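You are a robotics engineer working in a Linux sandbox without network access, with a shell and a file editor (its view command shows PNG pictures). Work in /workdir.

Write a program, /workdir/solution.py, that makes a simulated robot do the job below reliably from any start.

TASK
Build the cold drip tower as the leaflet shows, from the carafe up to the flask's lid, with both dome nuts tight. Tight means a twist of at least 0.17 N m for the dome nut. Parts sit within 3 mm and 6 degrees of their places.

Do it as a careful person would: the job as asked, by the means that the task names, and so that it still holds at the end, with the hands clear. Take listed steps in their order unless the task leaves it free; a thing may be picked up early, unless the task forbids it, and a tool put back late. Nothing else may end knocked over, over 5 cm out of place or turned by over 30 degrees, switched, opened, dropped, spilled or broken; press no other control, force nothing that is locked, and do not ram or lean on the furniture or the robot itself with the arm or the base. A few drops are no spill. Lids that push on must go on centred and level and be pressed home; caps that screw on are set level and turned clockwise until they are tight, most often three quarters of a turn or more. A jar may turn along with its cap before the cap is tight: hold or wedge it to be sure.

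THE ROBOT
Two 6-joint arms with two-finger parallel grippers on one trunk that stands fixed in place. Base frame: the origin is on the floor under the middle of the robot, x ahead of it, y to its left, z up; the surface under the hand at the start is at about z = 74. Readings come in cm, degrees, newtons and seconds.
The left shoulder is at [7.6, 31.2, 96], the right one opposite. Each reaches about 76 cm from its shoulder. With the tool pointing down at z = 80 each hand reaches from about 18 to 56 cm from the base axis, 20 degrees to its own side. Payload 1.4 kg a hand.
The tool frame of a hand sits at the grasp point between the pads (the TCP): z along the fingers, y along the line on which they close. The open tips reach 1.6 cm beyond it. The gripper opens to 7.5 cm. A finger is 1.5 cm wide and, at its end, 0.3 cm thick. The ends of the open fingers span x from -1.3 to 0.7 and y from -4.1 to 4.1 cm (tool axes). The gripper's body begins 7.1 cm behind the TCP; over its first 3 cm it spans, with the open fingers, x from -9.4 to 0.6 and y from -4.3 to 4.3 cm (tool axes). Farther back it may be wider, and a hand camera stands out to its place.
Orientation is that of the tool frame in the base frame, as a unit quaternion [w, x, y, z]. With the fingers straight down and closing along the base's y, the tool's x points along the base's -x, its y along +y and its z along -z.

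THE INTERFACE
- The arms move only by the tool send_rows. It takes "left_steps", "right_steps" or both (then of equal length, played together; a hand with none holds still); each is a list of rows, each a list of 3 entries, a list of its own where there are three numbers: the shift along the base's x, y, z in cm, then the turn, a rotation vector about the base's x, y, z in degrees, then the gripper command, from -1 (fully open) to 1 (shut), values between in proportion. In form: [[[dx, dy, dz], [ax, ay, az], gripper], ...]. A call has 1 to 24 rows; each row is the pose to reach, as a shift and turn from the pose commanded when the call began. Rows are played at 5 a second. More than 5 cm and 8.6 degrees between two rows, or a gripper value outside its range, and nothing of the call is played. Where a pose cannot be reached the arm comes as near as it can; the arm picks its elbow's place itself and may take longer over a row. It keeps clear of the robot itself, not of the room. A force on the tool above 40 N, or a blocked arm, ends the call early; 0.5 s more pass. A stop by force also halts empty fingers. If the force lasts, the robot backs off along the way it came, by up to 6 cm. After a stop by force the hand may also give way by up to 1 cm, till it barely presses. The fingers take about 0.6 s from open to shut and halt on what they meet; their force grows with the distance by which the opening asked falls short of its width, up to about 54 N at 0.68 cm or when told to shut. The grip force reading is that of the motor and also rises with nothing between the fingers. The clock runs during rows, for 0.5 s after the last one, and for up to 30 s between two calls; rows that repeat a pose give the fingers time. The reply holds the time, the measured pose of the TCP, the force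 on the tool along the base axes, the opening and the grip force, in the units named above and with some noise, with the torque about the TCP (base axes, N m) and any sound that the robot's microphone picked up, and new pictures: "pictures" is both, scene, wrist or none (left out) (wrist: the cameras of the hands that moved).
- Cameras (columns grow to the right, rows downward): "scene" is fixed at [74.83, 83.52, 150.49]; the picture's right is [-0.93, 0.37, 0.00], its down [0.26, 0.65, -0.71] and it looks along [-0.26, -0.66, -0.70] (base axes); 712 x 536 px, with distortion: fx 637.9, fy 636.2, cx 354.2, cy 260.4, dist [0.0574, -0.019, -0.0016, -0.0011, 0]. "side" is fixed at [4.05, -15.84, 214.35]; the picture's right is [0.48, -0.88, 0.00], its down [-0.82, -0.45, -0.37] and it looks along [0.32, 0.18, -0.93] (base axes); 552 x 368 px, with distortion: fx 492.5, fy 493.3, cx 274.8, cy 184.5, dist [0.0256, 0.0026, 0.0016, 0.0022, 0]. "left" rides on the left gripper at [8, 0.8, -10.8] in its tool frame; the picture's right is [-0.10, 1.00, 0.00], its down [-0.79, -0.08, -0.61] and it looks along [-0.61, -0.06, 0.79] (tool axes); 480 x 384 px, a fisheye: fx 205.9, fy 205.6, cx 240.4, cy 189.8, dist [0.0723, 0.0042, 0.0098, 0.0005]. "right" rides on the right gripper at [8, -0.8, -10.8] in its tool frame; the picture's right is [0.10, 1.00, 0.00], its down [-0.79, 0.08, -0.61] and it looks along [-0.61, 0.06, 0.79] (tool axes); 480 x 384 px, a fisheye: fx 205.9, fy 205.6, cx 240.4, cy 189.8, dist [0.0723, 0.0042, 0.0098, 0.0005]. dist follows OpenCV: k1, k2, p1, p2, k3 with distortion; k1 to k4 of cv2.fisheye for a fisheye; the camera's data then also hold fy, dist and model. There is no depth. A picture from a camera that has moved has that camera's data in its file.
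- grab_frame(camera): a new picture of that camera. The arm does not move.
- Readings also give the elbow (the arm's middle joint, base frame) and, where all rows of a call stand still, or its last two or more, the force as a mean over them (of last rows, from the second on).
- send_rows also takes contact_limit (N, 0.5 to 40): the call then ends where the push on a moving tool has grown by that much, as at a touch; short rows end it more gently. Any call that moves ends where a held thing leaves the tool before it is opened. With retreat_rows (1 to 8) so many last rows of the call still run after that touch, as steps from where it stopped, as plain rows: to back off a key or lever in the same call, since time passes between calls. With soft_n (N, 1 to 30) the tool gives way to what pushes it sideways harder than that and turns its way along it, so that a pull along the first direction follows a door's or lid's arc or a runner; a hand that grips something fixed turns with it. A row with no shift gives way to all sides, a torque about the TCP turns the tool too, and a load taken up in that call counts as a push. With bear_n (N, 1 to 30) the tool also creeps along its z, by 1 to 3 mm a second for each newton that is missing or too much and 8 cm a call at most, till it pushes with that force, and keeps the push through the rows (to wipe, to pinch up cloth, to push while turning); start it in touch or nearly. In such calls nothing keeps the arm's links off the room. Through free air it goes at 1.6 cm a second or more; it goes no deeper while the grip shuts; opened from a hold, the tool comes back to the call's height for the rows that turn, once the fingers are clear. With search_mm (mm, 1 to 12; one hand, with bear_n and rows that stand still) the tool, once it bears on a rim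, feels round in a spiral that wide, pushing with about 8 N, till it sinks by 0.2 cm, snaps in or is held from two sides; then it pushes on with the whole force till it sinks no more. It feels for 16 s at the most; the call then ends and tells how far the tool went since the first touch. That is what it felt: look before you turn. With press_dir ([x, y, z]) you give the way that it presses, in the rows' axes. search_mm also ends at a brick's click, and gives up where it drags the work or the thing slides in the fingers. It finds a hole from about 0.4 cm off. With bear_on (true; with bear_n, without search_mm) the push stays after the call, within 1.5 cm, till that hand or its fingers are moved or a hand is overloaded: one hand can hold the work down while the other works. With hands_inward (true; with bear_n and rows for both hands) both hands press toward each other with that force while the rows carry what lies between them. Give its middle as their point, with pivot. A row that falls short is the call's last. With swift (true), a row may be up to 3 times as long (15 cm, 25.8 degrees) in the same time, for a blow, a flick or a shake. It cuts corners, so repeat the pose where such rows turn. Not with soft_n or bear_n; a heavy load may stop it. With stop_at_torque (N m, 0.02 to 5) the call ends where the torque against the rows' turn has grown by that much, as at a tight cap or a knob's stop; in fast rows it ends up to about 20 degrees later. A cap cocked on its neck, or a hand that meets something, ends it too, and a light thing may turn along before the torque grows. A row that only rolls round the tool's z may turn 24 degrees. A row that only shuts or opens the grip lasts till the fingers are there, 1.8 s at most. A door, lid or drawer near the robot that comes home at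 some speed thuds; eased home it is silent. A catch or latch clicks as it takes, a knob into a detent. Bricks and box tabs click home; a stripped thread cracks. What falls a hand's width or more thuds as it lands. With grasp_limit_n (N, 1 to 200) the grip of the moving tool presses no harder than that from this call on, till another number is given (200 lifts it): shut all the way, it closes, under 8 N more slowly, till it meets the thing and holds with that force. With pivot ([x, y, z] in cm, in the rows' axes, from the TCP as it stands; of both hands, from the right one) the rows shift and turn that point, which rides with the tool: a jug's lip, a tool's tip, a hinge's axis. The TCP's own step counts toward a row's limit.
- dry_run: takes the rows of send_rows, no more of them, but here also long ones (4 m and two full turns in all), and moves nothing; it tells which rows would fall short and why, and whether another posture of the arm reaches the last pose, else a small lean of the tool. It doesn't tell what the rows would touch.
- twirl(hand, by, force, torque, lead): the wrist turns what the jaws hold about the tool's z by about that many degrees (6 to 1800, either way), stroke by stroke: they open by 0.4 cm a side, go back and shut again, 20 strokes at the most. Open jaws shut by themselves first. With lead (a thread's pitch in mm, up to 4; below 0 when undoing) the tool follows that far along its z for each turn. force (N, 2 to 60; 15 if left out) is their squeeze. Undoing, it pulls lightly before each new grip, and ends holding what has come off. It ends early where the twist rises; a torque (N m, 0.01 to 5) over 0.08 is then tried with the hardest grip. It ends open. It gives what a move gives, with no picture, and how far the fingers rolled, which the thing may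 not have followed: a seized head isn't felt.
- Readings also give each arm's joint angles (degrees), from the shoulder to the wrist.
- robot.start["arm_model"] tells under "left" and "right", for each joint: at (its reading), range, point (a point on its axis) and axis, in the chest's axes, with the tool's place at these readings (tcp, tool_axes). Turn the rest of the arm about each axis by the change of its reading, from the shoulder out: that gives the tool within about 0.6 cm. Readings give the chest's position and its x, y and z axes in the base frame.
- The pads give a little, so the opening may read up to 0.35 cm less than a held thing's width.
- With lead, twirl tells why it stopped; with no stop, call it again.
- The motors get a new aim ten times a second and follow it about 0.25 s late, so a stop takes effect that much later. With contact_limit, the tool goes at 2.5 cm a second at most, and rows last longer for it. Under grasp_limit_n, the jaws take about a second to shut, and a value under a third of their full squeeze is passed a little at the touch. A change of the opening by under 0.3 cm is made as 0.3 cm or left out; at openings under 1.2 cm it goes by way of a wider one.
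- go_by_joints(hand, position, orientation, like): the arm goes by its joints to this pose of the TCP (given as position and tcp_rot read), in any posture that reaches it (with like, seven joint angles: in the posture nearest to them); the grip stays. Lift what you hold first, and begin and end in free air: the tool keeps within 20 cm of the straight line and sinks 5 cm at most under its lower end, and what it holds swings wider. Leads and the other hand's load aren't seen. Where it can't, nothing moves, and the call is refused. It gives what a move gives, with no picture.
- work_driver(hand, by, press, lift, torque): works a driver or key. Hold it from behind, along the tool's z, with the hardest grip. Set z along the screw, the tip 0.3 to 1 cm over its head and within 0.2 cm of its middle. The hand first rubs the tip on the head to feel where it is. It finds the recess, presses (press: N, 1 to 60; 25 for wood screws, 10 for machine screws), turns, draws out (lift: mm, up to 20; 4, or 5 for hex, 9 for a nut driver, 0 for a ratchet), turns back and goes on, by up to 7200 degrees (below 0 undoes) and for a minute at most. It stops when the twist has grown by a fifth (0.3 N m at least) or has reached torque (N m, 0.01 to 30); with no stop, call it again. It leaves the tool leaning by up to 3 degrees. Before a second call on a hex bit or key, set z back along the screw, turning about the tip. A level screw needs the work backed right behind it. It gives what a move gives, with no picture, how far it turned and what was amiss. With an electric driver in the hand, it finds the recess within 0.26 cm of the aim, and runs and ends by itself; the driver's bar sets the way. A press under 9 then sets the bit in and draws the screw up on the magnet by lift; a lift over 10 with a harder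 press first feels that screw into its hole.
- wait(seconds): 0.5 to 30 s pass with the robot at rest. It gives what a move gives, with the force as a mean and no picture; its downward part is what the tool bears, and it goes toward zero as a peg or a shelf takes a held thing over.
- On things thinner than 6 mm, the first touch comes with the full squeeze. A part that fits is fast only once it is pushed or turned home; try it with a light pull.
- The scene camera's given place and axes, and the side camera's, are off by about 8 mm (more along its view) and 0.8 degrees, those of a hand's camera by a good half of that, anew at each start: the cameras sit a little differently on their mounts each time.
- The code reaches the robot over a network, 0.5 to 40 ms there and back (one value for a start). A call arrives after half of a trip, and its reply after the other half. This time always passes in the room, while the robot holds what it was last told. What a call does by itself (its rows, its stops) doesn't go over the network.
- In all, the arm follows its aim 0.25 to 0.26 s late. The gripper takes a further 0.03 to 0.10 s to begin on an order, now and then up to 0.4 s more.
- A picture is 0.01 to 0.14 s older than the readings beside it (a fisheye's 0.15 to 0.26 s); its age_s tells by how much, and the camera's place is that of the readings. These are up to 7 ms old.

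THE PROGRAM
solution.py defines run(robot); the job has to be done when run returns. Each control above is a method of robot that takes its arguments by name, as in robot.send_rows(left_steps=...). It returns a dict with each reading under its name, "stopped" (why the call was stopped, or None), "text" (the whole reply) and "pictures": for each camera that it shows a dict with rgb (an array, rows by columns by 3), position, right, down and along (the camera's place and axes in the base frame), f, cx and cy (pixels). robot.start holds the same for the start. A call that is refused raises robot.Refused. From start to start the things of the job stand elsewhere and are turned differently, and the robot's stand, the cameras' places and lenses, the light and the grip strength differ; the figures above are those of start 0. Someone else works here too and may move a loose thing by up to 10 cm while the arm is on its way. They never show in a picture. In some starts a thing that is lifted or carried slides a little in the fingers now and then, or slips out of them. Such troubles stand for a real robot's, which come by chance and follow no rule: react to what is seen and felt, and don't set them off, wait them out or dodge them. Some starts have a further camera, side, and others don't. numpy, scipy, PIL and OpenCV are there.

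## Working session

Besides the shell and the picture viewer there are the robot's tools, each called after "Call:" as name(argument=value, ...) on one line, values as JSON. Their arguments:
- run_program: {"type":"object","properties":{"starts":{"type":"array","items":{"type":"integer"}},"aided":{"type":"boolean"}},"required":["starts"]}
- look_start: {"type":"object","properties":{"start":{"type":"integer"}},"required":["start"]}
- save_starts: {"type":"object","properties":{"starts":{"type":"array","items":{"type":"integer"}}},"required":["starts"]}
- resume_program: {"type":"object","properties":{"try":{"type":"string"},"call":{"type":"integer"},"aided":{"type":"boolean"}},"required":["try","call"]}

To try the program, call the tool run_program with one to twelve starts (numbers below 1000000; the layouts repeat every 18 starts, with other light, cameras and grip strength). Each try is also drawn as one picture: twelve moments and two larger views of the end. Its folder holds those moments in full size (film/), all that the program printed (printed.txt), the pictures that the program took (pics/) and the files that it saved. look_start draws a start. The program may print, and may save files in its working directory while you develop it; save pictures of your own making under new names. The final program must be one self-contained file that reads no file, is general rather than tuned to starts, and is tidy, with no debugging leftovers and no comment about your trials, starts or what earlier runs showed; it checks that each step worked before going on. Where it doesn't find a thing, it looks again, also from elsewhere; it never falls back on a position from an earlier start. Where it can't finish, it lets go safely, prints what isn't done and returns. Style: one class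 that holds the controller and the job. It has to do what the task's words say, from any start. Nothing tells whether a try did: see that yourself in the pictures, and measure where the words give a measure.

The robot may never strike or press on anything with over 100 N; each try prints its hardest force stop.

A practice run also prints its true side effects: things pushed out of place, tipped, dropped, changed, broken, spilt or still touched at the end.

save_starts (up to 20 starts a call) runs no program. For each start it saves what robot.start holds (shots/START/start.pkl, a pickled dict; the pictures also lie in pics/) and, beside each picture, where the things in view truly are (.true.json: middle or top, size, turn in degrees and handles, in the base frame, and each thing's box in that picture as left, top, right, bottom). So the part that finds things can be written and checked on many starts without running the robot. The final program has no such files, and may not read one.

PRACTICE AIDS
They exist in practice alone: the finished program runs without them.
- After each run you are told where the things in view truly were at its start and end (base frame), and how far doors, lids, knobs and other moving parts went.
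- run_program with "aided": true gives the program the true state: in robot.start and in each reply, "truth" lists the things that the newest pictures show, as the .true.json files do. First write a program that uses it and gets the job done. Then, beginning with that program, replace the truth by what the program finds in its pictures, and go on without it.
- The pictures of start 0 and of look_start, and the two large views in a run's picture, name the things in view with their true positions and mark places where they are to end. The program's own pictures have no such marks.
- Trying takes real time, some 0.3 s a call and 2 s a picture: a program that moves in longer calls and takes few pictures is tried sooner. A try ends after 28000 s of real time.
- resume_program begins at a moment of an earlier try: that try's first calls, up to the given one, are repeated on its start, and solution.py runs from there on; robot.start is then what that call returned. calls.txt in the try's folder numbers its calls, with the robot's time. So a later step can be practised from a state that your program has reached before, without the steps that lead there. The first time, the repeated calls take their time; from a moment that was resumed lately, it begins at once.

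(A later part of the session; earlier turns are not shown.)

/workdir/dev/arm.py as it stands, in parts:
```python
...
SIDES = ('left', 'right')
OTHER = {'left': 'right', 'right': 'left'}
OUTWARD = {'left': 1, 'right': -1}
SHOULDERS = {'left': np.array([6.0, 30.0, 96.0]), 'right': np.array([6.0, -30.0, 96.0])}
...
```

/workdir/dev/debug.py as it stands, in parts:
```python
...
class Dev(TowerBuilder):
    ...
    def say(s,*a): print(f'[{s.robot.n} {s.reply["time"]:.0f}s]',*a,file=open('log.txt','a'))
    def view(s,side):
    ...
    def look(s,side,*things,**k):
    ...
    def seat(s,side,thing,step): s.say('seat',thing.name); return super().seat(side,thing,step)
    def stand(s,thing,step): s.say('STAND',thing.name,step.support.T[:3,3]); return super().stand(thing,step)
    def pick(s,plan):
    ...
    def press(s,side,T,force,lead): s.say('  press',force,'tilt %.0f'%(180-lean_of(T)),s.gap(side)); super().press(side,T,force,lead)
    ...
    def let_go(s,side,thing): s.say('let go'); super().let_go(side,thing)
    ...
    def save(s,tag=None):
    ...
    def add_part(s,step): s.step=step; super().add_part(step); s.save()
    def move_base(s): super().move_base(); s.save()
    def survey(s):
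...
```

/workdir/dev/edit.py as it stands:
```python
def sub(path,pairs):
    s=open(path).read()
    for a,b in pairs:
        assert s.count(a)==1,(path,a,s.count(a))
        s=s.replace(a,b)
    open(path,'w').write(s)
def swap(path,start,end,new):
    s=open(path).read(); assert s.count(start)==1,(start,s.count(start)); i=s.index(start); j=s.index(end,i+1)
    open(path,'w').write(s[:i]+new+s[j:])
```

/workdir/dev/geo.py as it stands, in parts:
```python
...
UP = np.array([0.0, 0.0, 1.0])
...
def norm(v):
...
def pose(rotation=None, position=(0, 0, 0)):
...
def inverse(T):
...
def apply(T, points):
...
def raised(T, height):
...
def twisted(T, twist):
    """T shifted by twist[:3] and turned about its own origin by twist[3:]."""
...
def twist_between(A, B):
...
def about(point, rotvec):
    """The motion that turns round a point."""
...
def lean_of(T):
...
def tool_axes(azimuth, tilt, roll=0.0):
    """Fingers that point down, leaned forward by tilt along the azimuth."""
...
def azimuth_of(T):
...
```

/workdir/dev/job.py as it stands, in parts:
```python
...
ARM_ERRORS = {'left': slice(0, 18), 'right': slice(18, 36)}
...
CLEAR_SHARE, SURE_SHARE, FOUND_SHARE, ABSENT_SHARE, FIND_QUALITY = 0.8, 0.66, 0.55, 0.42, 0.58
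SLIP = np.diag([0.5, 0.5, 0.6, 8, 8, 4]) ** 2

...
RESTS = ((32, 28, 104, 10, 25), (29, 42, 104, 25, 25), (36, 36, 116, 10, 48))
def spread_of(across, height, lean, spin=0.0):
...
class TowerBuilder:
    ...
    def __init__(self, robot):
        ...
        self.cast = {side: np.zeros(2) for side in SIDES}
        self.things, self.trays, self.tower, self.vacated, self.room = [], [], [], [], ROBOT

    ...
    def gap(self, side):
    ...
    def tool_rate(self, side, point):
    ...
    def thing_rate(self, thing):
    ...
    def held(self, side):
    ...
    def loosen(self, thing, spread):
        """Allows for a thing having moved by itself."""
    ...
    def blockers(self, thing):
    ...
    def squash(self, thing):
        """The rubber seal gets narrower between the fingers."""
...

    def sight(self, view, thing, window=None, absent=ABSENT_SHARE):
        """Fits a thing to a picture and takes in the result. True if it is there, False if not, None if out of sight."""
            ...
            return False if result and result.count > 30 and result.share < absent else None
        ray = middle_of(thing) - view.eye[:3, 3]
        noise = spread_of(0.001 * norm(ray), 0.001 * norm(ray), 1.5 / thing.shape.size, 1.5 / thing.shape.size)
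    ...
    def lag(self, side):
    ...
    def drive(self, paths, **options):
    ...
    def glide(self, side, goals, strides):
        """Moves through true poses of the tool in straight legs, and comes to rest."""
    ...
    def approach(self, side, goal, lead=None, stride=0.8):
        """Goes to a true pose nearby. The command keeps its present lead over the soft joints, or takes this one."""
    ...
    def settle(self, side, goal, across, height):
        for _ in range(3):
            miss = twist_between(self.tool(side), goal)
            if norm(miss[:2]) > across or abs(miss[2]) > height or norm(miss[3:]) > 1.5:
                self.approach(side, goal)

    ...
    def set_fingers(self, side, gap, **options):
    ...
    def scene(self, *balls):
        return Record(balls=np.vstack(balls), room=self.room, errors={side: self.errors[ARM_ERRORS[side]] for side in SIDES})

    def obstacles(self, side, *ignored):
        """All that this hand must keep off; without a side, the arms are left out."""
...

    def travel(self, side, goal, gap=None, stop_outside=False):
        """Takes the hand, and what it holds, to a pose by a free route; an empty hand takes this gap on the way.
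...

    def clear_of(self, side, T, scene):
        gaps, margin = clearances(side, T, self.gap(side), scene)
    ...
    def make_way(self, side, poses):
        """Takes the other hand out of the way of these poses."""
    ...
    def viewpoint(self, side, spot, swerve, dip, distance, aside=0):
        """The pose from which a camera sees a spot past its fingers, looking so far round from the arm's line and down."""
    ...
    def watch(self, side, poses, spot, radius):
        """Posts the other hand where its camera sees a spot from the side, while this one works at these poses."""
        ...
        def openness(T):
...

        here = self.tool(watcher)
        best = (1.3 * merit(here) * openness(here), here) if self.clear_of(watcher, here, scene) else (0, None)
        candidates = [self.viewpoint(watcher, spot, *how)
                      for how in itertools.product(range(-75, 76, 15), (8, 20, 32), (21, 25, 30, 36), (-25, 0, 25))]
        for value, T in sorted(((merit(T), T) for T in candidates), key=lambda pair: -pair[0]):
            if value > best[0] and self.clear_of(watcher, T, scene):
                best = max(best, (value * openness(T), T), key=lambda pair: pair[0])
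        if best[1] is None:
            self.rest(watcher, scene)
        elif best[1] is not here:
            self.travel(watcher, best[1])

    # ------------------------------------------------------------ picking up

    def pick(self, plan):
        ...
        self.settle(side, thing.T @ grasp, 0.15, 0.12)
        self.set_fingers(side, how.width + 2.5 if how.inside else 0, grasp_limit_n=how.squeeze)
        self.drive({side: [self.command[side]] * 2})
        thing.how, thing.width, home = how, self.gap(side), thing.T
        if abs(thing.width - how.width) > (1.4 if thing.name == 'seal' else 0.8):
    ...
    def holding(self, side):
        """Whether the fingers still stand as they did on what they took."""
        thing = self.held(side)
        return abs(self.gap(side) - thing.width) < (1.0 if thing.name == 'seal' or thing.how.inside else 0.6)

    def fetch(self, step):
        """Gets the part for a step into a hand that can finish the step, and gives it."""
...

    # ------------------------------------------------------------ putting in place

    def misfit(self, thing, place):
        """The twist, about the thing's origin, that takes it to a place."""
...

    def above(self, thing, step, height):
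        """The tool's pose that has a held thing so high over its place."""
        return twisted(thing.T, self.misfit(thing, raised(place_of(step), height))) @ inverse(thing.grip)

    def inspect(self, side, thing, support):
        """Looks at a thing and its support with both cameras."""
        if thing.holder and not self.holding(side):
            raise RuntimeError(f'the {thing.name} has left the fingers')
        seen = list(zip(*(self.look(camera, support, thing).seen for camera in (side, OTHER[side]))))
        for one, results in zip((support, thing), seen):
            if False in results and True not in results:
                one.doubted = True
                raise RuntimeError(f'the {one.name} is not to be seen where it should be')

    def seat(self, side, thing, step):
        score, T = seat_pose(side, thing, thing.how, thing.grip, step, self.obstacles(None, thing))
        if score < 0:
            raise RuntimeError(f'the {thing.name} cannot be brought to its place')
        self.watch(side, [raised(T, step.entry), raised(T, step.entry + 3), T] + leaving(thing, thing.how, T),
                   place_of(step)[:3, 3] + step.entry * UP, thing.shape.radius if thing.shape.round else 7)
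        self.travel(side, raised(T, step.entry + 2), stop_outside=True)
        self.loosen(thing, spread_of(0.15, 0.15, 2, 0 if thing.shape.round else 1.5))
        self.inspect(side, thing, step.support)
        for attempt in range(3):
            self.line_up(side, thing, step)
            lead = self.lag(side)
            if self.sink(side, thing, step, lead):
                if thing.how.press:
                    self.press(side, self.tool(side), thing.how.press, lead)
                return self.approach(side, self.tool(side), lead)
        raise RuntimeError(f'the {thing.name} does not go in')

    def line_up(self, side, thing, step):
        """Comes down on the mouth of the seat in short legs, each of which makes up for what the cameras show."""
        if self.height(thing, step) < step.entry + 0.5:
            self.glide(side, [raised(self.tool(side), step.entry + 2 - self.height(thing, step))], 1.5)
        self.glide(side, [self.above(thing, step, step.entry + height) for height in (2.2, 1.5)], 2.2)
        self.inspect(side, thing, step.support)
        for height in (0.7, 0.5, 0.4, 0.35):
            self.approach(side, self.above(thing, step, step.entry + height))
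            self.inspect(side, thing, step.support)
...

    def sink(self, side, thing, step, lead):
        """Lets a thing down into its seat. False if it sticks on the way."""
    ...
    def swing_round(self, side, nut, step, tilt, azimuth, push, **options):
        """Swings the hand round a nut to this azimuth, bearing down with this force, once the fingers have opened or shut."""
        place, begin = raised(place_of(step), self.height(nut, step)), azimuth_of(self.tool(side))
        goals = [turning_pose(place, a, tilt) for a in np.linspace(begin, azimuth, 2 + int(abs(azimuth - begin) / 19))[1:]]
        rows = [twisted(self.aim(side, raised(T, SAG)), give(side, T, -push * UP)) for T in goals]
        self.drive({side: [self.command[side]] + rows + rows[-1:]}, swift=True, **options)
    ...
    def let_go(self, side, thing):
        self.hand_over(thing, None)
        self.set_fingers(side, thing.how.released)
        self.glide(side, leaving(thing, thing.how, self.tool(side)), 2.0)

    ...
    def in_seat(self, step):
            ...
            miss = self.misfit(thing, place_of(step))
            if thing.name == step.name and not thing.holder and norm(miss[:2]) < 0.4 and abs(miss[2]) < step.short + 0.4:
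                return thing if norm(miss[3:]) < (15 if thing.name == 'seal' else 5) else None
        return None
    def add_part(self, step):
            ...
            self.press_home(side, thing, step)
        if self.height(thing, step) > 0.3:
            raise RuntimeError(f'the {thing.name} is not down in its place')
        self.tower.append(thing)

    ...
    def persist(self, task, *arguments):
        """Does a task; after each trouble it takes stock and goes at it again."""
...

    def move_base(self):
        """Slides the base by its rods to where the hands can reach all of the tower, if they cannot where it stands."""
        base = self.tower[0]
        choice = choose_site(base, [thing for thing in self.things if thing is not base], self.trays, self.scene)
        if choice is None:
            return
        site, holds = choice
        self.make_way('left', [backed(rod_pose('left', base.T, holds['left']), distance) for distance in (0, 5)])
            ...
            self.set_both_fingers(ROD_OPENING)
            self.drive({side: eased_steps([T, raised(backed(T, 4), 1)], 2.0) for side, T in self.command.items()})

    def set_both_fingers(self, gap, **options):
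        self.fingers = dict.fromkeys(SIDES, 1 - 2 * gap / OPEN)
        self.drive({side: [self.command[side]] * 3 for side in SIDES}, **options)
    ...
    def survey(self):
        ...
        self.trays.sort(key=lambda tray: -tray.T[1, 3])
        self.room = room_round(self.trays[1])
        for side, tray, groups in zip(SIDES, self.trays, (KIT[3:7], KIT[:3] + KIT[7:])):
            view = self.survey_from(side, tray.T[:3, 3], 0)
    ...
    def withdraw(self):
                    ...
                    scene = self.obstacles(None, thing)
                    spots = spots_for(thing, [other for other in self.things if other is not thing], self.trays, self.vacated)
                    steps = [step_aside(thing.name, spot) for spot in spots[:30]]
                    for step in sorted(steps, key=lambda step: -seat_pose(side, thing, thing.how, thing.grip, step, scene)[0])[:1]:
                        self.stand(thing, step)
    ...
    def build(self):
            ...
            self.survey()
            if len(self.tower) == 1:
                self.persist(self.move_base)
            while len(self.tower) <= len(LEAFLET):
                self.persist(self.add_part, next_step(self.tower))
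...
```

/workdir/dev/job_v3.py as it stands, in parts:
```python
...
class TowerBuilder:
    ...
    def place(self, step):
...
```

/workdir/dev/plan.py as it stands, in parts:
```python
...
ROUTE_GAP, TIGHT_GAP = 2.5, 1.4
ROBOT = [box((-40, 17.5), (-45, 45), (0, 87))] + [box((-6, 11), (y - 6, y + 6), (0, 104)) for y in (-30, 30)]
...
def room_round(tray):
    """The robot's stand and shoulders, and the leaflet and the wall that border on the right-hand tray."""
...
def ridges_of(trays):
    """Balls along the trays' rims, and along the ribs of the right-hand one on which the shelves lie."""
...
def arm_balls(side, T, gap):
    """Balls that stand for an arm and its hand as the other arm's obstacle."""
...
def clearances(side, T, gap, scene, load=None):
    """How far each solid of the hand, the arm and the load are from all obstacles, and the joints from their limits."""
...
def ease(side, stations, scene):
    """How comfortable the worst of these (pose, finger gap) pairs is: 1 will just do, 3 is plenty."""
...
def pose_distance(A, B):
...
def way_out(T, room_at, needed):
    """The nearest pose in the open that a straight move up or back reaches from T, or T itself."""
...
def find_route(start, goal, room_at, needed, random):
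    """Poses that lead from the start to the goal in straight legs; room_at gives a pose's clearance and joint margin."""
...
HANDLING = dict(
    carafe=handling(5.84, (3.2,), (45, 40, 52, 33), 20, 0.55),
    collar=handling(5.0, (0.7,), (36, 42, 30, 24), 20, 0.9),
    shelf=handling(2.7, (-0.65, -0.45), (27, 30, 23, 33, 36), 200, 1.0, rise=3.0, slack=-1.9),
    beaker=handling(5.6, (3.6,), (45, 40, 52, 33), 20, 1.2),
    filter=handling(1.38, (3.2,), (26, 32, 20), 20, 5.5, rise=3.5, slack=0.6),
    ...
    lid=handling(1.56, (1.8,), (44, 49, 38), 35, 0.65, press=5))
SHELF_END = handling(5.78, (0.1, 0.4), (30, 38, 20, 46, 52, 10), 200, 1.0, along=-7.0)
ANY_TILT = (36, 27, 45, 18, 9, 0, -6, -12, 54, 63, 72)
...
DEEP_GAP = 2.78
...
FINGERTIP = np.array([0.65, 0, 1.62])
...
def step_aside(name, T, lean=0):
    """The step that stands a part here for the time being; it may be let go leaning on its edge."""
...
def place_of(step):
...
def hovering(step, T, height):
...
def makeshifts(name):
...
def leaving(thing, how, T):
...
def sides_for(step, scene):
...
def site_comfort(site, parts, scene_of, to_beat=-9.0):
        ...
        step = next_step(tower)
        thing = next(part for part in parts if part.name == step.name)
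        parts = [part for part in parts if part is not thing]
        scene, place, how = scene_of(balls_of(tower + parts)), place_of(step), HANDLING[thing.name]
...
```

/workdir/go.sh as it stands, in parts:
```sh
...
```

View /workdir/v/s.png

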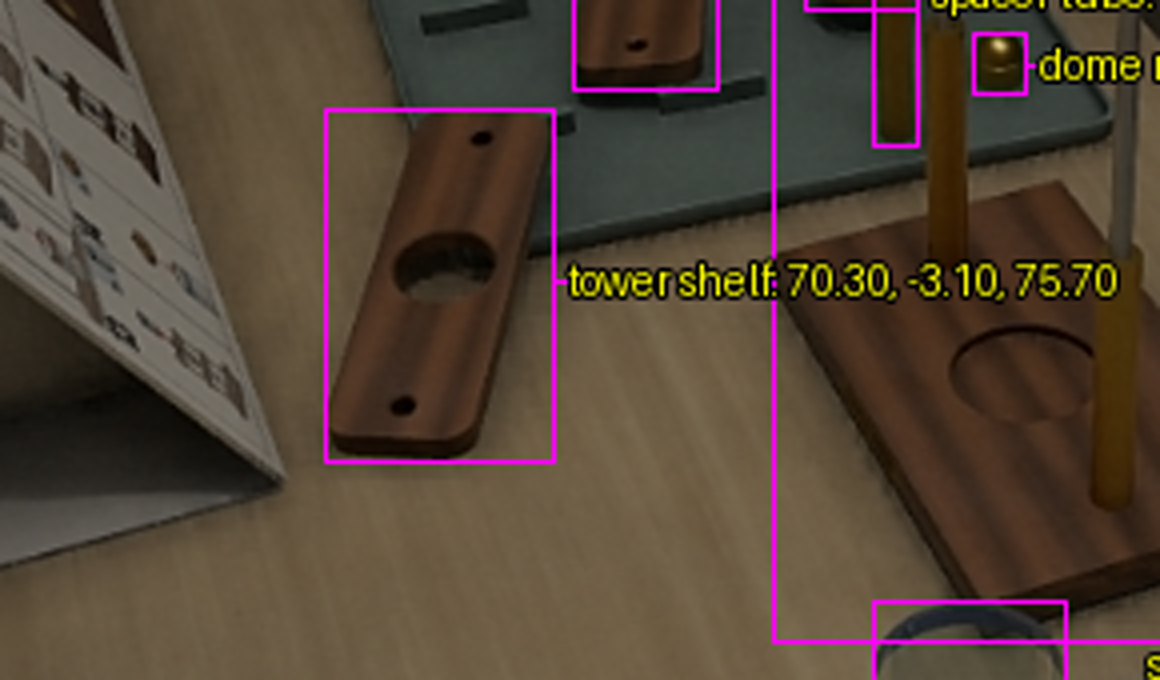

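```bash
cd /workdir/dev; cat > e1.py <<'E'
from edit import *
sub('plan.py',[
("(30, 38, 20, 46, 52, 10), 200, 1.0, along=-7.0)","(30, 38, 20, 46, 52, 58, 10), 200, 1.0, along=-7.3)"),
("        thing = next(part for part in parts if part.name == step.name)\n",
 "        thing = min((part for part in parts if part.name == step.name), key=lambda part: norm(part.T[:3, 3] - SHOULDERS['right']))\n"),
])
sub('job.py',[
("self.vacated, self.room = [], [], [], [], ROBOT","self.vacated = [], [], [], []\n        self.room, self.ridges = ROBOT, ridges_of([])"),
("return Record(balls=np.vstack(balls), room=self.room, errors={side: self.errors[ARM_ERRORS[side]] for side in SIDES})",
 "errors = {side: self.errors[ARM_ERRORS[side]] for side in SIDES}\n        return Record(balls=np.vstack([self.ridges, *balls]), room=self.room, errors=errors)"),
("        self.room = room_round(self.trays[1])\n","        self.room, self.ridges = room_round(self.trays[1]), ridges_of(self.trays)\n"),
("SLIP = np.diag([0.5, 0.5, 0.6, 8, 8, 4]) ** 2","SLIP = np.diag([0.4, 0.4, 0.4, 6, 6, 4]) ** 2"),
])
swap('job.py','    def sight(self','        ray = middle_of(thing) - view.eye','''    def slipped(self, view, thing, window):
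        """The best fit of a held thing that may have slid down in the fingers and tipped about the line on which they close."""
        tool, fits = self.tool(thing.holder), []
        for angle, drop in itertools.product((0, 12, -12, 24, -24, -36), (0, 0.5, 1.0)):
            T = raised(about(apply(tool, FINGERTIP), angle * tool[:3, 1]) @ thing.T, -drop)
            fits.append(fit_thing(view, body(thing.name, T), window, self.blockers(thing), self.squash(thing)))
        return max(filter(None, fits), key=lambda fit: fit.share * fit.count / (fit.count + 5), default=None)

    def sight(self, view, thing, window=None, absent=ABSENT_SHARE):
        """Fits a thing to a picture and takes in the result. True if it is there, False if not, None if out of sight."""
        if any(within(thing, other) for other in self.things):
            return None
        H = self.thing_rate(thing) - self.tool_rate(view.side, thing.T[:3, 3])
        expected = H @ self.P @ H.T
        leeway = spread_of(0.12, 0.1, 5 / thing.shape.size, 0 if thing.shape.round else 5 / thing.shape.size)
        result = fit_thing(view, thing, expected + leeway if window is None else window, self.blockers(thing), self.squash(thing))
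        if thing.holder == view.side and result and result.share < CLEAR_SHARE:
            other = self.slipped(view, thing, expected + SLIP / 3)
            if other and other.share > max(result.share + 0.12, SURE_SHARE) and other.count > 0.6 * result.count:
                thing.T, thing.grip = other.T, inverse(self.tool(view.side)) @ other.T
                self.loosen(thing, SLIP)
                H = self.thing_rate(thing) - self.tool_rate(view.side, thing.T[:3, 3])
                expected = H @ self.P @ H.T
                result = fit_thing(view, thing, leeway, self.blockers(thing), self.squash(thing))
        if result is None or result.share < FOUND_SHARE:
            return False if result and result.count > 30 and result.share < absent else None
        if thing.holder and result.share < SURE_SHARE and pose_distance(thing.T, result.T) > 0.8:
            return None
''')
swap('job.py','    def travel(self','    def clear_of','''    def go(self, side, goal, gap, needed, stop_outside=False):
        """Takes the hand, and what it holds, to a pose by a route with this much room, if there is one; an empty hand takes
        this gap on the way. Into and out of narrow places it goes straight and slowly; it may stop before the last of them."""
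        scene, load = self.obstacles(side), self.held(side)
        gaps = {self.gap(side), self.gap(side) if gap is None else gap}

        def room_at(T, widths=gaps):
            found = [clearances(side, T, width, scene, load) for width in widths]
            return min(room.min() for room, _ in found), found[0][1]

        start = self.tool(side)
        first, last = way_out(start, lambda T: room_at(T, [self.gap(side)]), needed), way_out(goal, room_at, needed)
        route = find_route(first, last, room_at, needed, self.random)
        if route is None:
            return False
        legs = [(T, 2.2 if needed < ROUTE_GAP else 3.6 if load else 4.8) for T in route]
        legs += [(goal, 2.2)] * (pose_distance(last, goal) > 0 and not stop_outside)
        if pose_distance(start, first) > 0 and gap is not None:
            self.glide(side, [first], 2.2)
        elif pose_distance(start, first) > 0:
            legs.insert(0, (first, 2.2))
        if gap is not None:
            self.fingers[side] = 1 - 2 * gap / OPEN
        self.glide(side, *zip(*legs))
        return True

    def travel(self, side, goal, gap=None, stop_outside=False):
        """Goes to a pose with right of way: where no roomy route leads there, the other hand withdraws."""
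        if not self.go(side, goal, gap, ROUTE_GAP, stop_outside):
            self.rest(OTHER[side], self.scene(arm_balls(side, goal, OPEN), self.obstacles(OTHER[side]).balls))
            if not any(self.go(side, goal, gap, needed, stop_outside) for needed in (ROUTE_GAP, TIGHT_GAP)):
                raise RuntimeError(f'the {side} hand finds no free way')

    def rest(self, side, scene):
        """Takes a hand back to its own side, well away from what is in the scene."""
        places = [pose(tool_axes(azimuth * OUTWARD[side], tilt), [x, y * OUTWARD[side], z]) for x, y, z, azimuth, tilt in RESTS]
        places.sort(key=lambda T: -min(clearances(side, T, self.gap(side), scene)[0].min(), 2 * ROUTE_GAP))
        if not any(self.go(side, T, None, needed) for T, needed in itertools.product(places[:2], (ROUTE_GAP, TIGHT_GAP))):
            raise RuntimeError(f'the {side} hand finds no way back')

''')
swap('job.py','        here = self.tool(watcher)\n','    # ------------------------------------------------------------ picking up','''        here = self.tool(watcher)
        posts = [(1.3 * merit(here) * openness(here), here) if self.clear_of(watcher, here, scene) else (0, None)]
        candidates = [self.viewpoint(watcher, spot, *how)
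                      for how in itertools.product(range(-75, 76, 15), (8, 20, 32), (21, 25, 30, 36), (-25, 0, 25))]
        for value, T in sorted(((merit(T), T) for T in candidates), key=lambda pair: -pair[0]):
            if value > max(worth for worth, _ in posts) and self.clear_of(watcher, T, scene):
                posts.append((value * openness(T), T))
        for _, T in sorted(posts, key=lambda pair: -pair[0])[:3]:
            if T is here or T is not None and self.go(watcher, T, None, ROUTE_GAP):
                return
        self.make_way(side, poses)

''')
sub('job.py',[
('''        self.set_fingers(side, how.width + 2.5 if how.inside else 0, grasp_limit_n=how.squeeze)
        self.drive({side: [self.command[side]] * 2})
''','''        self.set_fingers(side, how.width + 1.5 if how.inside else 0, grasp_limit_n=how.squeeze)
        if how is HANDLING['shelf'] and self.gap(side) > DEEP_GAP:
            self.set_fingers(side, how.opened)
            self.approach(side, raised(self.tool(side), -0.35))
            self.set_fingers(side, how.width + 1.5)
        self.drive({side: [self.command[side]] * 2})
'''),
('''        return abs(self.gap(side) - thing.width) < (1.0 if thing.name == 'seal' or thing.how.inside else 0.6)
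''','''        if thing.how.inside:
            return self.gap(side) < thing.how.width + 1.1
        return abs(self.gap(side) - thing.width) < (1.0 if thing.name == 'seal' else 0.6)
'''),
])
swap('job.py','    def fetch(self','    # ------------------------------------------------------------ putting in place','''    def spots(self, thing):
        return spots_for(thing, [other for other in self.things if other is not thing], self.trays, self.vacated)

    def plan_from_table(self, step):
        """The best way to take a part for this step: straight to its place, or else by way of a handier spot."""
        spare = [(thing, self.obstacles(None, thing)) for thing in self.things if thing.name == step.name and not among(thing, self.tower)]
        sides = sides_for(step, spare[0][1])
        plan = max((plan_transfer(grasps_on(thing, [HANDLING[step.name]], sides, scene), step, scene) for thing, scene in spare),
                   key=lambda plan: plan.score)
        for thing, scene in spare:
            if plan.worst < 0.7:
                relay = plan_relay(grasps_on(thing, makeshifts(step.name), SIDES, scene), self.spots(thing), sides, step, scene)
                plan = relay if relay.worst > max(plan.worst + 0.15, 0) else plan
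        return plan

    def plan_from_hand(self, thing, step):
        """The same for a part that is held, as it now sits in the fingers."""
        side, scene = thing.holder, self.obstacles(None, thing)
        sides, proper = sides_for(step, scene), thing.how is HANDLING[step.name]
        shaky = thing.name == 'shelf' and self.gap(side) > DEEP_GAP + 0.25
        option = Record(thing=thing, how=thing.how, side=side, grasp=inverse(thing.grip), picking=3.0, dislike=0.0)
        plan = plan_transfer([option] * (side in sides), step, scene)
        if shaky or plan.worst < (0.2 if proper else 0.7):
            relay = plan_relay([option], self.spots(thing), sides, step, scene)
            plan = relay if relay.worst > max(0 if shaky else plan.worst + 0.15, 0) else plan
        return plan

    def fetch(self, step):
        """Gets the part for a step into a hand that can finish the step, and gives it."""
        for _ in range(8):
            thing = self.held('left') or self.held('right')
            plan = self.plan_from_hand(thing, step) if thing else self.plan_from_table(step)
            if plan.worst <= 0:
                break
            if not thing:
                self.pick(plan)
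            elif plan.aside:
                self.stand(thing, plan.aside)
            else:
                return thing
        raise RuntimeError(f'no hand can take the {step.name} to its place')

    def bring(self, thing, step):
        """Carries a held part to above the place of a step. Gives the tool's poses from there down to the place and away."""
        side = thing.holder
        score, T = seat_pose(side, thing, thing.how, thing.grip, step, self.obstacles(None, thing))
        if score < 0:
            raise RuntimeError(f'the {thing.name} cannot be brought to its place')
        poses = [hovering(step, T, height) for height in (step.entry, step.entry + 3, 0)] + leaving(thing, thing.how, T)
        self.make_way(side, poses)
        self.travel(side, hovering(step, T, step.entry + 2), stop_outside=True)
        return poses

    def stand(self, thing, step):
        """Stands a held part on a free spot."""
        side = thing.holder
        self.bring(thing, step)
        for height in (3.5, 1.0, 0.4, -0.15):
            self.look(side, thing)
            self.check_grip(side, thing, step)
            self.approach(side, self.above(thing, step, height), stride=0.5 if height < 1 else 1.0)
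        self.let_go(side, thing)
        thing.T = twisted(thing.T, self.misfit(thing, step.support.T))
        self.loosen(thing, spread_of(0.5, 0.2, 3, 0 if thing.shape.round else 4))
        thing.doubted = not self.look(side, thing).seen[0]

''')
swap('job.py','    def above(self','    def sink(self','''    def above(self, thing, step, height):
        """The tool's pose that has a held thing so high over its place."""
        return hovering(step, twisted(thing.T, self.misfit(thing, place_of(step))) @ inverse(thing.grip), height)

    def check_grip(self, side, thing, step):
        """Makes sure that a thing is still held, and in a way in which it can be put in its place."""
        if not self.holding(side):
            raise RuntimeError(f'the {thing.name} has left the fingers')
        stations = [(self.above(thing, step, height), self.gap(side)) for height in (step.entry + 1, step.short)]
        if ease(side, stations, self.obstacles(None, thing)) < -0.3:
            raise RuntimeError(f'the {thing.name} has turned in the fingers')

    def inspect(self, side, thing, support):
        """Looks at a thing and its support with both cameras."""
        if thing.holder and not self.holding(side):
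            raise RuntimeError(f'the {thing.name} has left the fingers')
        seen = list(zip(*(self.look(camera, support, thing).seen for camera in (side, OTHER[side]))))
        for one, results in zip((support, thing), seen):
            if False in results and True not in results:
                one.doubted = True
                raise RuntimeError(f'the {one.name} is not to be seen where it should be')

    def seat(self, side, thing, step):
        poses = self.bring(thing, step)
        self.watch(side, poses, place_of(step)[:3, 3] + step.entry * UP, thing.shape.radius if thing.shape.round else 7)
        self.loosen(thing, spread_of(0.15, 0.15, 2, 0 if thing.shape.round else 1.5))
        self.inspect(side, thing, step.support)
        for attempt in range(3):
            self.line_up(side, thing, step)
            lead = self.lag(side)
            if self.sink(side, thing, step, lead):
                if thing.how.press:
                    self.press(side, self.tool(side), thing.how.press, lead)
                return self.approach(side, self.tool(side), lead)
        raise RuntimeError(f'the {thing.name} does not go in')

    def line_up(self, side, thing, step):
        """Comes down on the mouth of the seat in short legs, each of which makes up for what the cameras show."""
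        if self.height(thing, step) < step.entry + 0.5:
            self.glide(side, [raised(self.tool(side), step.entry + 2 - self.height(thing, step))], 1.5)
        self.check_grip(side, thing, step)
        self.glide(side, [self.above(thing, step, step.entry + height) for height in (2.2, 1.5)], 2.2)
        self.inspect(side, thing, step.support)
        for height in (0.7, 0.5, 0.4, 0.35):
            self.check_grip(side, thing, step)
            self.approach(side, self.above(thing, step, step.entry + height))
            self.inspect(side, thing, step.support)
            miss = twist_between(thing.T, self.above(thing, step, step.entry + height) @ thing.grip)
            if norm(miss[:2]) < 0.1 and norm(miss[3:]) < 1.5 and height - miss[2] < 0.9:
                break

''')
sub('job.py',[
('''        self.set_fingers(side, thing.how.released)
''','''        for _ in range(3):
            if abs(self.gap(side) - thing.how.released) > 0.4:
                self.set_fingers(side, thing.how.released)
'''),
('''            if thing.name == step.name and not thing.holder and norm(miss[:2]) < 0.4 and abs(miss[2]) < step.short + 0.4:
''','''            unfinished = step.short + 0.4 if thing.name in ('nut', 'seal') else 0.3
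            if thing.name == step.name and not thing.holder and norm(miss[:2]) < 0.4 and -unfinished <= miss[2] < 0.6:
'''),
('''        if self.height(thing, step) > 0.3:
            raise''','''        if self.height(thing, step) > 0.3:
            thing.doubted = True
            raise'''),
('''                    spots = spots_for(thing, [other for other in self.things if other is not thing], self.trays, self.vacated)
                    steps = [step_aside(thing.name, spot) for spot in spots[:30]]
''','''                    steps = steps_aside(thing.name, self.spots(thing)[:30])
'''),
('''        place, begin = raised(place_of(step), self.height(nut, step)), azimuth_of(self.tool(side))
        goals = [turning_pose(place, a, tilt) for a in np.linspace(begin, azimuth, 2 + int(abs(azimuth - begin) / 19))[1:]]
''','''        place, begin = raised(place_of(step), self.height(nut, step)), [azimuth_of(self.tool(side)), 180 - lean_of(self.tool(side))]
        angles = np.linspace(begin, [azimuth, tilt], 2 + int(norm(np.subtract(begin, [azimuth, tilt])) / 19))
        goals = [turning_pose(place, *pair) for pair in angles[1:]]
'''),
])
swap('job.py','    def move_base(self','        site, holds = choice','''    def move_base(self):
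        """Slides the base by its rods to where the hands can reach all of the tower. False if it is best left where it stands."""
        base = self.tower[0]
        choice = choose_site(base, [thing for thing in self.things if thing is not base], self.trays, self.scene)
        if choice is None:
            return False
''')
sub('job.py',[
('''for side, T in self.command.items()})

    def set_both_fingers''','''for side, T in self.command.items()})
        return True

    def set_both_fingers'''),
('''            if len(self.tower) == 1:
                self.persist(self.move_base)
''','''            for _ in range(3 * (len(self.tower) == 1)):
                if not self.persist(self.move_base):
                    break
''')])
sub('debug.py',[("def move_base(s): super().move_base(); s.save()","def move_base(s): r=super().move_base(); s.say('base moved',r,s.tower[0].T[:3,3]); s.save(); return r"),
("def stand(s,thing,step): s.say('STAND',thing.name,step.support.T[:3,3])","def stand(s,thing,step): s.say('STAND',thing.name,step.support.T[:3,3],step.leans[1])")])
E
python3 e1.py; cd ..; ./go.sh '' 'b.build()'; python3 -c "
import sys; sys.path.insert(0,'dev'); import debug"
```

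```text
(no output)
```

Call:
run_program(starts=[0,4,13,16], aided=true)

```text
start 0: the program ran to its end; ended at 553 s after 411 calls; force stops 0; side effects: tower nut1 is still touched; picture: runs/047_start0/film.png
truly, at the start (base frame, cm): drip tower base middle [52.6, 10.1, 87.8], turned -18.0 degrees; small carafe middle [56.6, 52.0, 78.7], turned -83.0 degrees; drip collar middle [48.2, 51.8, 75.5], turned 81.0 degrees; tower shelf middle [60.3, -12.4, 76.1], turned 69.0 degrees; tower shelf middle [49.7, -18.9, 76.2], turned -89.0 degrees; spacer tube middle [42.2, -9.0, 79.6], turned -89.0 degrees; spacer tube middle [42.7, -29.0, 79.6], turned -89.0 degrees; grounds beaker middle [57.6, 43.6, 78.0], turned -83.0 degrees; stem filter middle [48.2, 42.4, 76.7], turned -83.0 degrees; spreader dish middle [49.2, 34.0, 75.2], turned -83.0 degrees; drip valve middle [41.0, -19.1, 76.4], turned -89.0 degrees; flask seal middle [38.2, 45.8, 75.5], turned -83.0 degrees; water flask middle [58.6, 35.1, 79.1], turned -83.0 degrees; flask lid middle [39.3, 36.8, 75.9], turned -83.0 degrees; dome nut middle [36.6, -11.7, 75.6], turned 91.0 degrees; dome nut middle [37.0, -26.7, 75.6], turned 91.0 degrees
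truly, at the end (base frame, cm): drip tower base middle [40.1, 6.1, 87.8], turned -83.0 degrees; small carafe middle [40.1, 6.1, 79.9], turned -76.0 degrees; drip collar middle [40.2, 6.1, 84.4], turned 109.0 degrees; tower shelf middle [40.1, 6.0, 99.8], turned 97.0 degrees; tower shelf middle [40.1, 6.1, 88.1], turned -83.0 degrees; spacer tube middle [39.2, 13.9, 93.9], turned -91.0 degrees; spacer tube middle [41.0, -1.6, 93.9], turned -58.0 degrees; grounds beaker middle [40.2, 6.1, 91.1], turned -52.0 degrees; stem filter middle [40.3, 6.1, 91.4], turned -137.0 degrees; spreader dish middle [40.1, 6.1, 94.9], turned -100.0 degrees; drip valve middle [41.0, -19.5, 76.4], turned -90.0 degrees; flask seal middle [38.2, 45.8, 75.5], turned -83.0 degrees; water flask middle [58.6, 35.1, 79.1], turned -83.0 degrees; flask lid middle [39.3, 36.8, 75.9], turned -83.0 degrees; dome nut middle [36.8, -12.0, 75.6], turned 90.0 degrees; dome nut middle [41.0, -1.7, 102.3], turned 119.0 degrees
TypeError("'numpy.float64' object cannot be interpreted as an integer") at part 10
parts 9 wall 743 cpu 100

start 4: the program ran to its end; ended at 558 s after 450 calls; force stops 1, the hardest at 40 N; side effects: tower nut0 is still touched; picture: runs/047_start4/film.png
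truly, at the start (base frame, cm): drip tower base middle [43.0, 4.6, 87.8], turned 84.0 degrees; small carafe middle [46.5, 45.6, 78.7], turned -89.0 degrees; drip collar middle [37.0, 45.5, 75.5], turned -89.0 degrees; tower shelf middle [54.3, -20.3, 75.9], turned 100.0 degrees; tower shelf middle [41.3, -23.1, 76.2], turned -89.0 degrees; spacer tube middle [33.9, -13.3, 79.6], turned -89.0 degrees; spacer tube middle [34.3, -33.3, 79.6], turned -89.0 degrees; grounds beaker middle [46.7, 37.1, 78.0], turned -89.0 degrees; stem filter middle [37.2, 37.0, 76.7], turned -89.0 degrees; spreader dish middle [37.3, 28.5, 75.2], turned -89.0 degrees; drip valve middle [32.6, -23.3, 76.4], turned -89.0 degrees; flask seal middle [27.6, 41.3, 75.5], turned -89.0 degrees; water flask middle [46.8, 28.6, 79.1], turned -89.0 degrees; flask lid middle [27.7, 32.3, 75.9], turned -89.0 degrees; dome nut middle [28.2, -15.9, 75.6], turned 91.0 degrees; dome nut middle [28.6, -30.9, 75.6], turned 91.0 degrees
truly, at the end (base frame, cm): drip tower base middle [38.4, 3.0, 87.8], turned 18.0 degrees; small carafe middle [38.4, 3.0, 79.9], turned -155.0 degrees; drip collar middle [38.5, 2.9, 84.4], turned -105.0 degrees; tower shelf middle [38.3, 3.0, 99.8], turned -162.0 degrees; tower shelf middle [38.4, 3.1, 88.1], turned 18.0 degrees; spacer tube middle [31.0, 0.6, 93.9], turned -84.0 degrees; spacer tube middle [45.9, 5.5, 93.9], turned 5.0 degrees; grounds beaker middle [38.5, 3.1, 91.1], turned -130.0 degrees; stem filter middle [38.6, 3.1, 91.4], turned -159.0 degrees; spreader dish middle [38.5, 3.0, 94.9], turned 164.0 degrees; drip valve middle [33.2, -23.0, 76.4], turned -87.0 degrees; flask seal middle [27.6, 41.3, 75.5], turned -89.0 degrees; water flask middle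 [46.8, 28.6, 79.1], turned -89.0 degrees; flask lid middle [27.7, 32.3, 75.9], turned -89.0 degrees; dome nut middle [45.8, 5.5, 102.3], turned 132.0 degrees; dome nut middle [29.4, -30.7, 75.6], turned 93.0 degrees
TypeError("'numpy.float64' object cannot be interpreted as an integer") at part 10
parts 9 wall 705 cpu 91

start 13: the program ran to its end; ended at 494 s after 385 calls; force stops 0; side effects: none; picture: runs/047_start13/film.png
truly, at the start (base frame, cm): drip tower base middle [50.9, 12.1, 87.8], turned 92.0 degrees; small carafe middle [61.8, 49.7, 78.7], turned -91.0 degrees; drip collar middle [52.3, 49.9, 75.5], turned -91.0 degrees; tower shelf middle [70.3, -3.1, 75.7], turned 64.0 degrees; tower shelf middle [56.2, -22.4, 76.1], turned -109.0 degrees; spacer tube middle [49.1, -7.3, 79.6], turned -93.0 degrees; spacer tube middle [48.2, -27.3, 79.6], turned -93.0 degrees; grounds beaker middle [61.6, 41.2, 78.0], turned -91.0 degrees; stem filter middle [52.1, 41.4, 76.7], turned -91.0 degrees; spreader dish middle [51.9, 32.9, 75.2], turned -91.0 degrees; drip valve middle [47.1, -17.2, 76.4], turned -93.0 degrees; flask seal middle [42.7, 46.1, 75.5], turned -91.0 degrees; water flask middle [61.4, 32.7, 79.1], turned -91.0 degrees; flask lid middle [42.5, 37.1, 75.9], turned -91.0 degrees; dome nut middle [43.3, -9.6, 75.6], turned 87.0 degrees; dome nut middle [42.6, -24.5, 75.6], turned 87.0 degrees
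truly, at the end (base frame, cm): drip tower base middle [44.7, 8.6, 87.8], turned 90.0 degrees; small carafe middle [44.8, 8.5, 79.9], turned -80.0 degrees; drip collar middle [44.8, 8.5, 84.4], turned -96.0 degrees; tower shelf middle [70.3, -3.0, 75.7], turned 64.0 degrees; tower shelf middle [44.7, 8.6, 88.1], turned -90.0 degrees; spacer tube middle [44.7, 16.3, 93.9], turned -123.0 degrees; spacer tube middle [44.7, 0.8, 93.9], turned -63.0 degrees; grounds beaker middle [44.8, 8.6, 91.1], turned -68.0 degrees; stem filter middle [44.8, 8.6, 91.4], turned -128.0 degrees; spreader dish middle [44.8, 8.6, 94.9], turned -112.0 degrees; drip valve middle [47.0, -17.1, 76.4], turned -93.0 degrees; flask seal middle [42.7, 46.1, 75.5], turned -91.0 degrees; water flask middle [61.4, 32.7, 79.1], turned -91.0 degrees; flask lid middle [42.5, 37.1, 75.9], turned -91.0 degrees; dome nut middle [43.2, -9.4, 75.6], turned 87.0 degrees; dome nut middle [42.4, -24.4, 75.6], turned 87.0 degrees
Stopped: no hand can take the shelf to its place. Not done: shelf, nut, nut, valve, seal, flask, lid
parts 8 wall 643 cpu 86

start 16: the program ran to its end; ended at 64 s after 42 calls; force stops 0; side effects: none; picture: runs/047_start16/film.png
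truly, at the start (base frame, cm): drip tower base middle [39.9, 7.9, 87.8], turned 133.0 degrees; small carafe middle [42.9, 48.2, 78.7], turned 108.0 degrees; drip collar middle [33.4, 46.6, 75.5], turned -87.0 degrees; tower shelf middle [47.1, -17.1, 76.1], turned 85.0 degrees; tower shelf middle [38.1, -26.5, 76.0], turned 87.0 degrees; spacer tube middle [28.2, -14.1, 79.6], turned -92.0 degrees; spacer tube middle [27.6, -34.0, 79.6], turned -92.0 degrees; grounds beaker middle [43.3, 38.6, 78.0], turned -87.0 degrees; stem filter middle [33.8, 38.1, 76.7], turned -87.0 degrees; spreader dish middle [34.3, 29.6, 75.2], turned -87.0 degrees; drip valve middle [26.4, -24.0, 76.4], turned -92.0 degrees; flask seal middle [24.1, 42.2, 75.5], turned -87.0 degrees; water flask middle [43.7, 30.1, 79.1], turned -87.0 degrees; flask lid middle [24.6, 33.2, 75.9], turned -87.0 degrees; dome nut middle [22.4, -16.4, 75.6], turned 88.0 degrees; dome nut middle [22.0, -31.4, 75.6], turned 88.0 degrees
truly, at the end (base frame, cm): drip tower base middle [39.9, 7.9, 87.8], turned 133.0 degrees; small carafe middle [39.8, 7.9, 79.9], turned 154.0 degrees; drip collar middle [33.4, 46.6, 75.5], turned -87.0 degrees; tower shelf middle [47.1, -17.1, 76.1], turned 85.0 degrees; tower shelf middle [38.1, -26.5, 76.0], turned 87.0 degrees; spacer tube middle [28.2, -14.1, 79.6], turned -92.0 degrees; spacer tube middle [27.6, -34.0, 79.6], turned -92.0 degrees; grounds beaker middle [43.3, 38.6, 78.0], turned -87.0 degrees; stem filter middle [33.8, 38.1, 76.7], turned -87.0 degrees; spreader dish middle [34.3, 29.6, 75.2], turned -87.0 degrees; drip valve middle [26.4, -24.0, 76.4], turned -92.0 degrees; flask seal middle [24.1, 42.2, 75.5], turned -87.0 degrees; water flask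 middle [43.7, 30.1, 79.1], turned -87.0 degrees; flask lid middle [24.6, 33.2, 75.9], turned -87.0 degrees; dome nut middle [22.4, -16.4, 75.6], turned 88.0 degrees; dome nut middle [22.0, -31.4, 75.6], turned 88.0 degrees
Stopped: no hand can take the collar to its place. Not done: collar, shelf, beaker, filter, dish, spacer, spacer, shelf, nut, nut, valve, seal, flask, lid
parts 1 wall 74 cpu 15
```

```bash
cd /workdir; N=20 ./tr.sh 047; ./lg.sh 047_start16 | tail -12; ./lg.sh 047_start13 | grep -v '  miss' | tail -32; grep -B2 -A25 Traceback runs/047_start0/log.txt | tail -8
```

```text
=== runs/047_start0
[30 71s] FIND TOWER
Traceback (most recent call last):
TypeError: 'numpy.float64' object cannot be interpreted as an integer
=== runs/047_start13
[33 52s] FIND TOWER
[115 179s] STAND shelf [56.01 -17.99 75.54] (0,)
[382 485s] TROUBLE ('no hand can take the shelf to its place') fetch:561
=== runs/047_start16
[12 24s] TRUTH elsewhere collar [33.4, 46.6, 75.5] tilt 0 yaw -87.0
[38 52s] TROUBLE ('no hand can take the collar to its place') fetch:561
=== runs/047_start4
[33 74s] FIND TOWER
[77 133s] TRUTH elsewhere collar [42.7, 46.2, 75.5] tilt 0 yaw -88.0
[77 133s] TROUBLE ('the collar is not where it was') pick:487 < fetch:556
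[377 476s] TROUBLE ('the shelf is not in the hand as it should be') pick:509 < fetch:556
[380 479s] TRUTH elsewhere shelf [56.5, -20.1, 75.7] tilt 9 yaw 121.0
Traceback (most recent call last):
TypeError: 'numpy.float64' object cannot be interpreted as an integer
[38 52s] TROUBLE RuntimeError('no hand can take the collar to its place') fetch:561 < add_part:764 < persist:854
[38 52s] == saved t2
[38 52s] TROUBLE RuntimeError('no hand can take the collar to its place') fetch:561 < add_part:764 < persist:854
[38 52s] == saved t3
[38 52s] TROUBLE RuntimeError('no hand can take the collar to its place') fetch:561 < add_part:764 < persist:854
[38 52s] == saved t4
[38 52s] TROUBLE RuntimeError('no hand can take the collar to its place') fetch:561 < add_part:764 < persist:854
[38 52s] == saved t5
[38 52s] TROUBLE RuntimeError('no hand can take the collar to its place') fetch:561 < add_part:764 < persist:854
[38 52s] == saved t6
[38 52s] TROUBLE RuntimeError('no hand can take the collar to its place') fetch:561 < add_part:764 < persist:854
[38 52s] == saved t7
[338 439s] miss [-0.11 0.06 0.04 0.06 0.16 -0. ] true [0.02 -0.11 -0.05] 0 F [1.8, 0.9, 0.1] lag [-0.22 -0.05 0.04] gap 3.0
[338 439s] == saved 7
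[338 439s] pick spacer right az 6 tilt 45 worst 1.2 [48.14 -27.06 74.4 ]
[348 453s] gap 1.55 grip moved [-0.15 0.01 -0.17 0.14 -0.31 -0.05]
[348 453s] seat spacer
[353 466s] miss [1.43 0.76 -15.51 2.69 -2.17 0. ] true [-1.29 -0.71 15.55] 1 F [-1.1, -1.4, -2.9] lag [0.35 0.11 0.52] gap 1.55
[356 467s] miss [0.47 0.32 -13.18 1.55 -1.68 0. ] true [-0.39 -0.31 13.15] 0 F [1.4, 1.8, 0.6] lag [0.21 0.07 1.2 ] gap 1.55
[359 468s] miss [-0.03 0.02 -13.76 -0.28 0.47 0. ] true [-0.09 -0.21 13.75] 3 F [1.3, 2.9, 0.0] lag [0.24 0.11 1.04] gap 1.55
[362 470s] miss [-0.07 0.01 -12.09 -0.68 0.9 0. ] true [0.01 -0.21 12.15] 2 F [1.2, 1.2, 0.5] lag [0.18 0.15 1.12] gap 1.55
[365 473s] miss [-0.03 0.02 -8.51 0.08 -0.5 0. ] true [0.01 -0.11 8.55] 1 F [-0.7, -0.1, -1.4] lag [0.26 0.16 0.65] gap 1.55
[368 476s] miss [-0.09 -0.06 -5.09 -0.74 0.43 0. ] true [0.01 -0.11 5.05] 1 F [1.8, 1.4, -0.1] lag [0.2 -0. 0.46] gap 1.55
[371 478s] miss [-0.07 -0.06 -2.03 -0.75 0.18 0. ] true [0.11 -0.01 2.05] 1 F [0.8, -0.4, -0.2] lag [0.25 0.1 0.1 ] gap 1.55
[374 480s] miss [-0.08 -0.04 -0.45 -0.11 -0.3 0. ] true [0.11 -0.11 0.55] 1 F [0.8, 0.3, -0.4] lag [0.22 0.13 0.22] gap 1.55
[377 481s] miss [-0.04 -0.02 0.02 0.23 -0.62 0. ] true [0.11 -0.01 0.05] 1 F [1.0, 0.7, 0.1] lag [0.11 0.09 0.73] gap 1.55
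[378 483s] let go
[382 485s] check spac:0.98/0.9/42 err[0.2 0.38 0. ] lean 0.4/0
[382 485s] miss [-0.02 -0.08 0.08 0.37 -0.16 0. ] true [0.01 -0.01 -0.05] 0 F [0.9, 0.9, 0.3] lag [-0. 0.04 0.28] gap 2.95
[382 485s] == saved 8
[382 485s] TROUBLE RuntimeError('no hand can take the shelf to its place') fetch:561 < add_part:764 < persist:854
[382 485s] == saved t1
[382 485s] TROUBLE RuntimeError('no hand can take the shelf to its place') fetch:561 < add_part:764 < persist:854
[382 485s] == saved t2
[382 485s] TROUBLE RuntimeError('no hand can take the shelf to its place') fetch:561 < add_part:764 < persist:854
[382 485s] == saved t3
[382 485s] TROUBLE RuntimeError('no hand can take the shelf to its place') fetch:561 < add_part:764 < persist:854
[382 485s] == saved t4
[382 485s] TROUBLE RuntimeError('no hand can take the shelf to its place') fetch:561 < add_part:764 < persist:854
[382 485s] == saved t5
[382 485s] TROUBLE RuntimeError('no hand can take the shelf to its place') fetch:561 < add_part:764 < persist:854
[382 485s] == saved t6
[382 485s] TROUBLE RuntimeError('no hand can take the shelf to its place') fetch:561 < add_part:764 < persist:854
[382 485s] == saved t7
  File "/workdir/dev/debug.py", line 77, in screw
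    super().screw(*a); s.say('tight')
    ~~~~~~~~~~~~~^^^^
  File "/workdir/dev/job.py", line 714, in screw
    for _ in range(3600 // max(stroke.span, 60)):
             ~~~~~^^^^^^^^^^^^^^^^^^^^^^^^^^^^^^
TypeError: 'numpy.float64' object cannot be interpreted as an integer
[410 553s] == saved end
```

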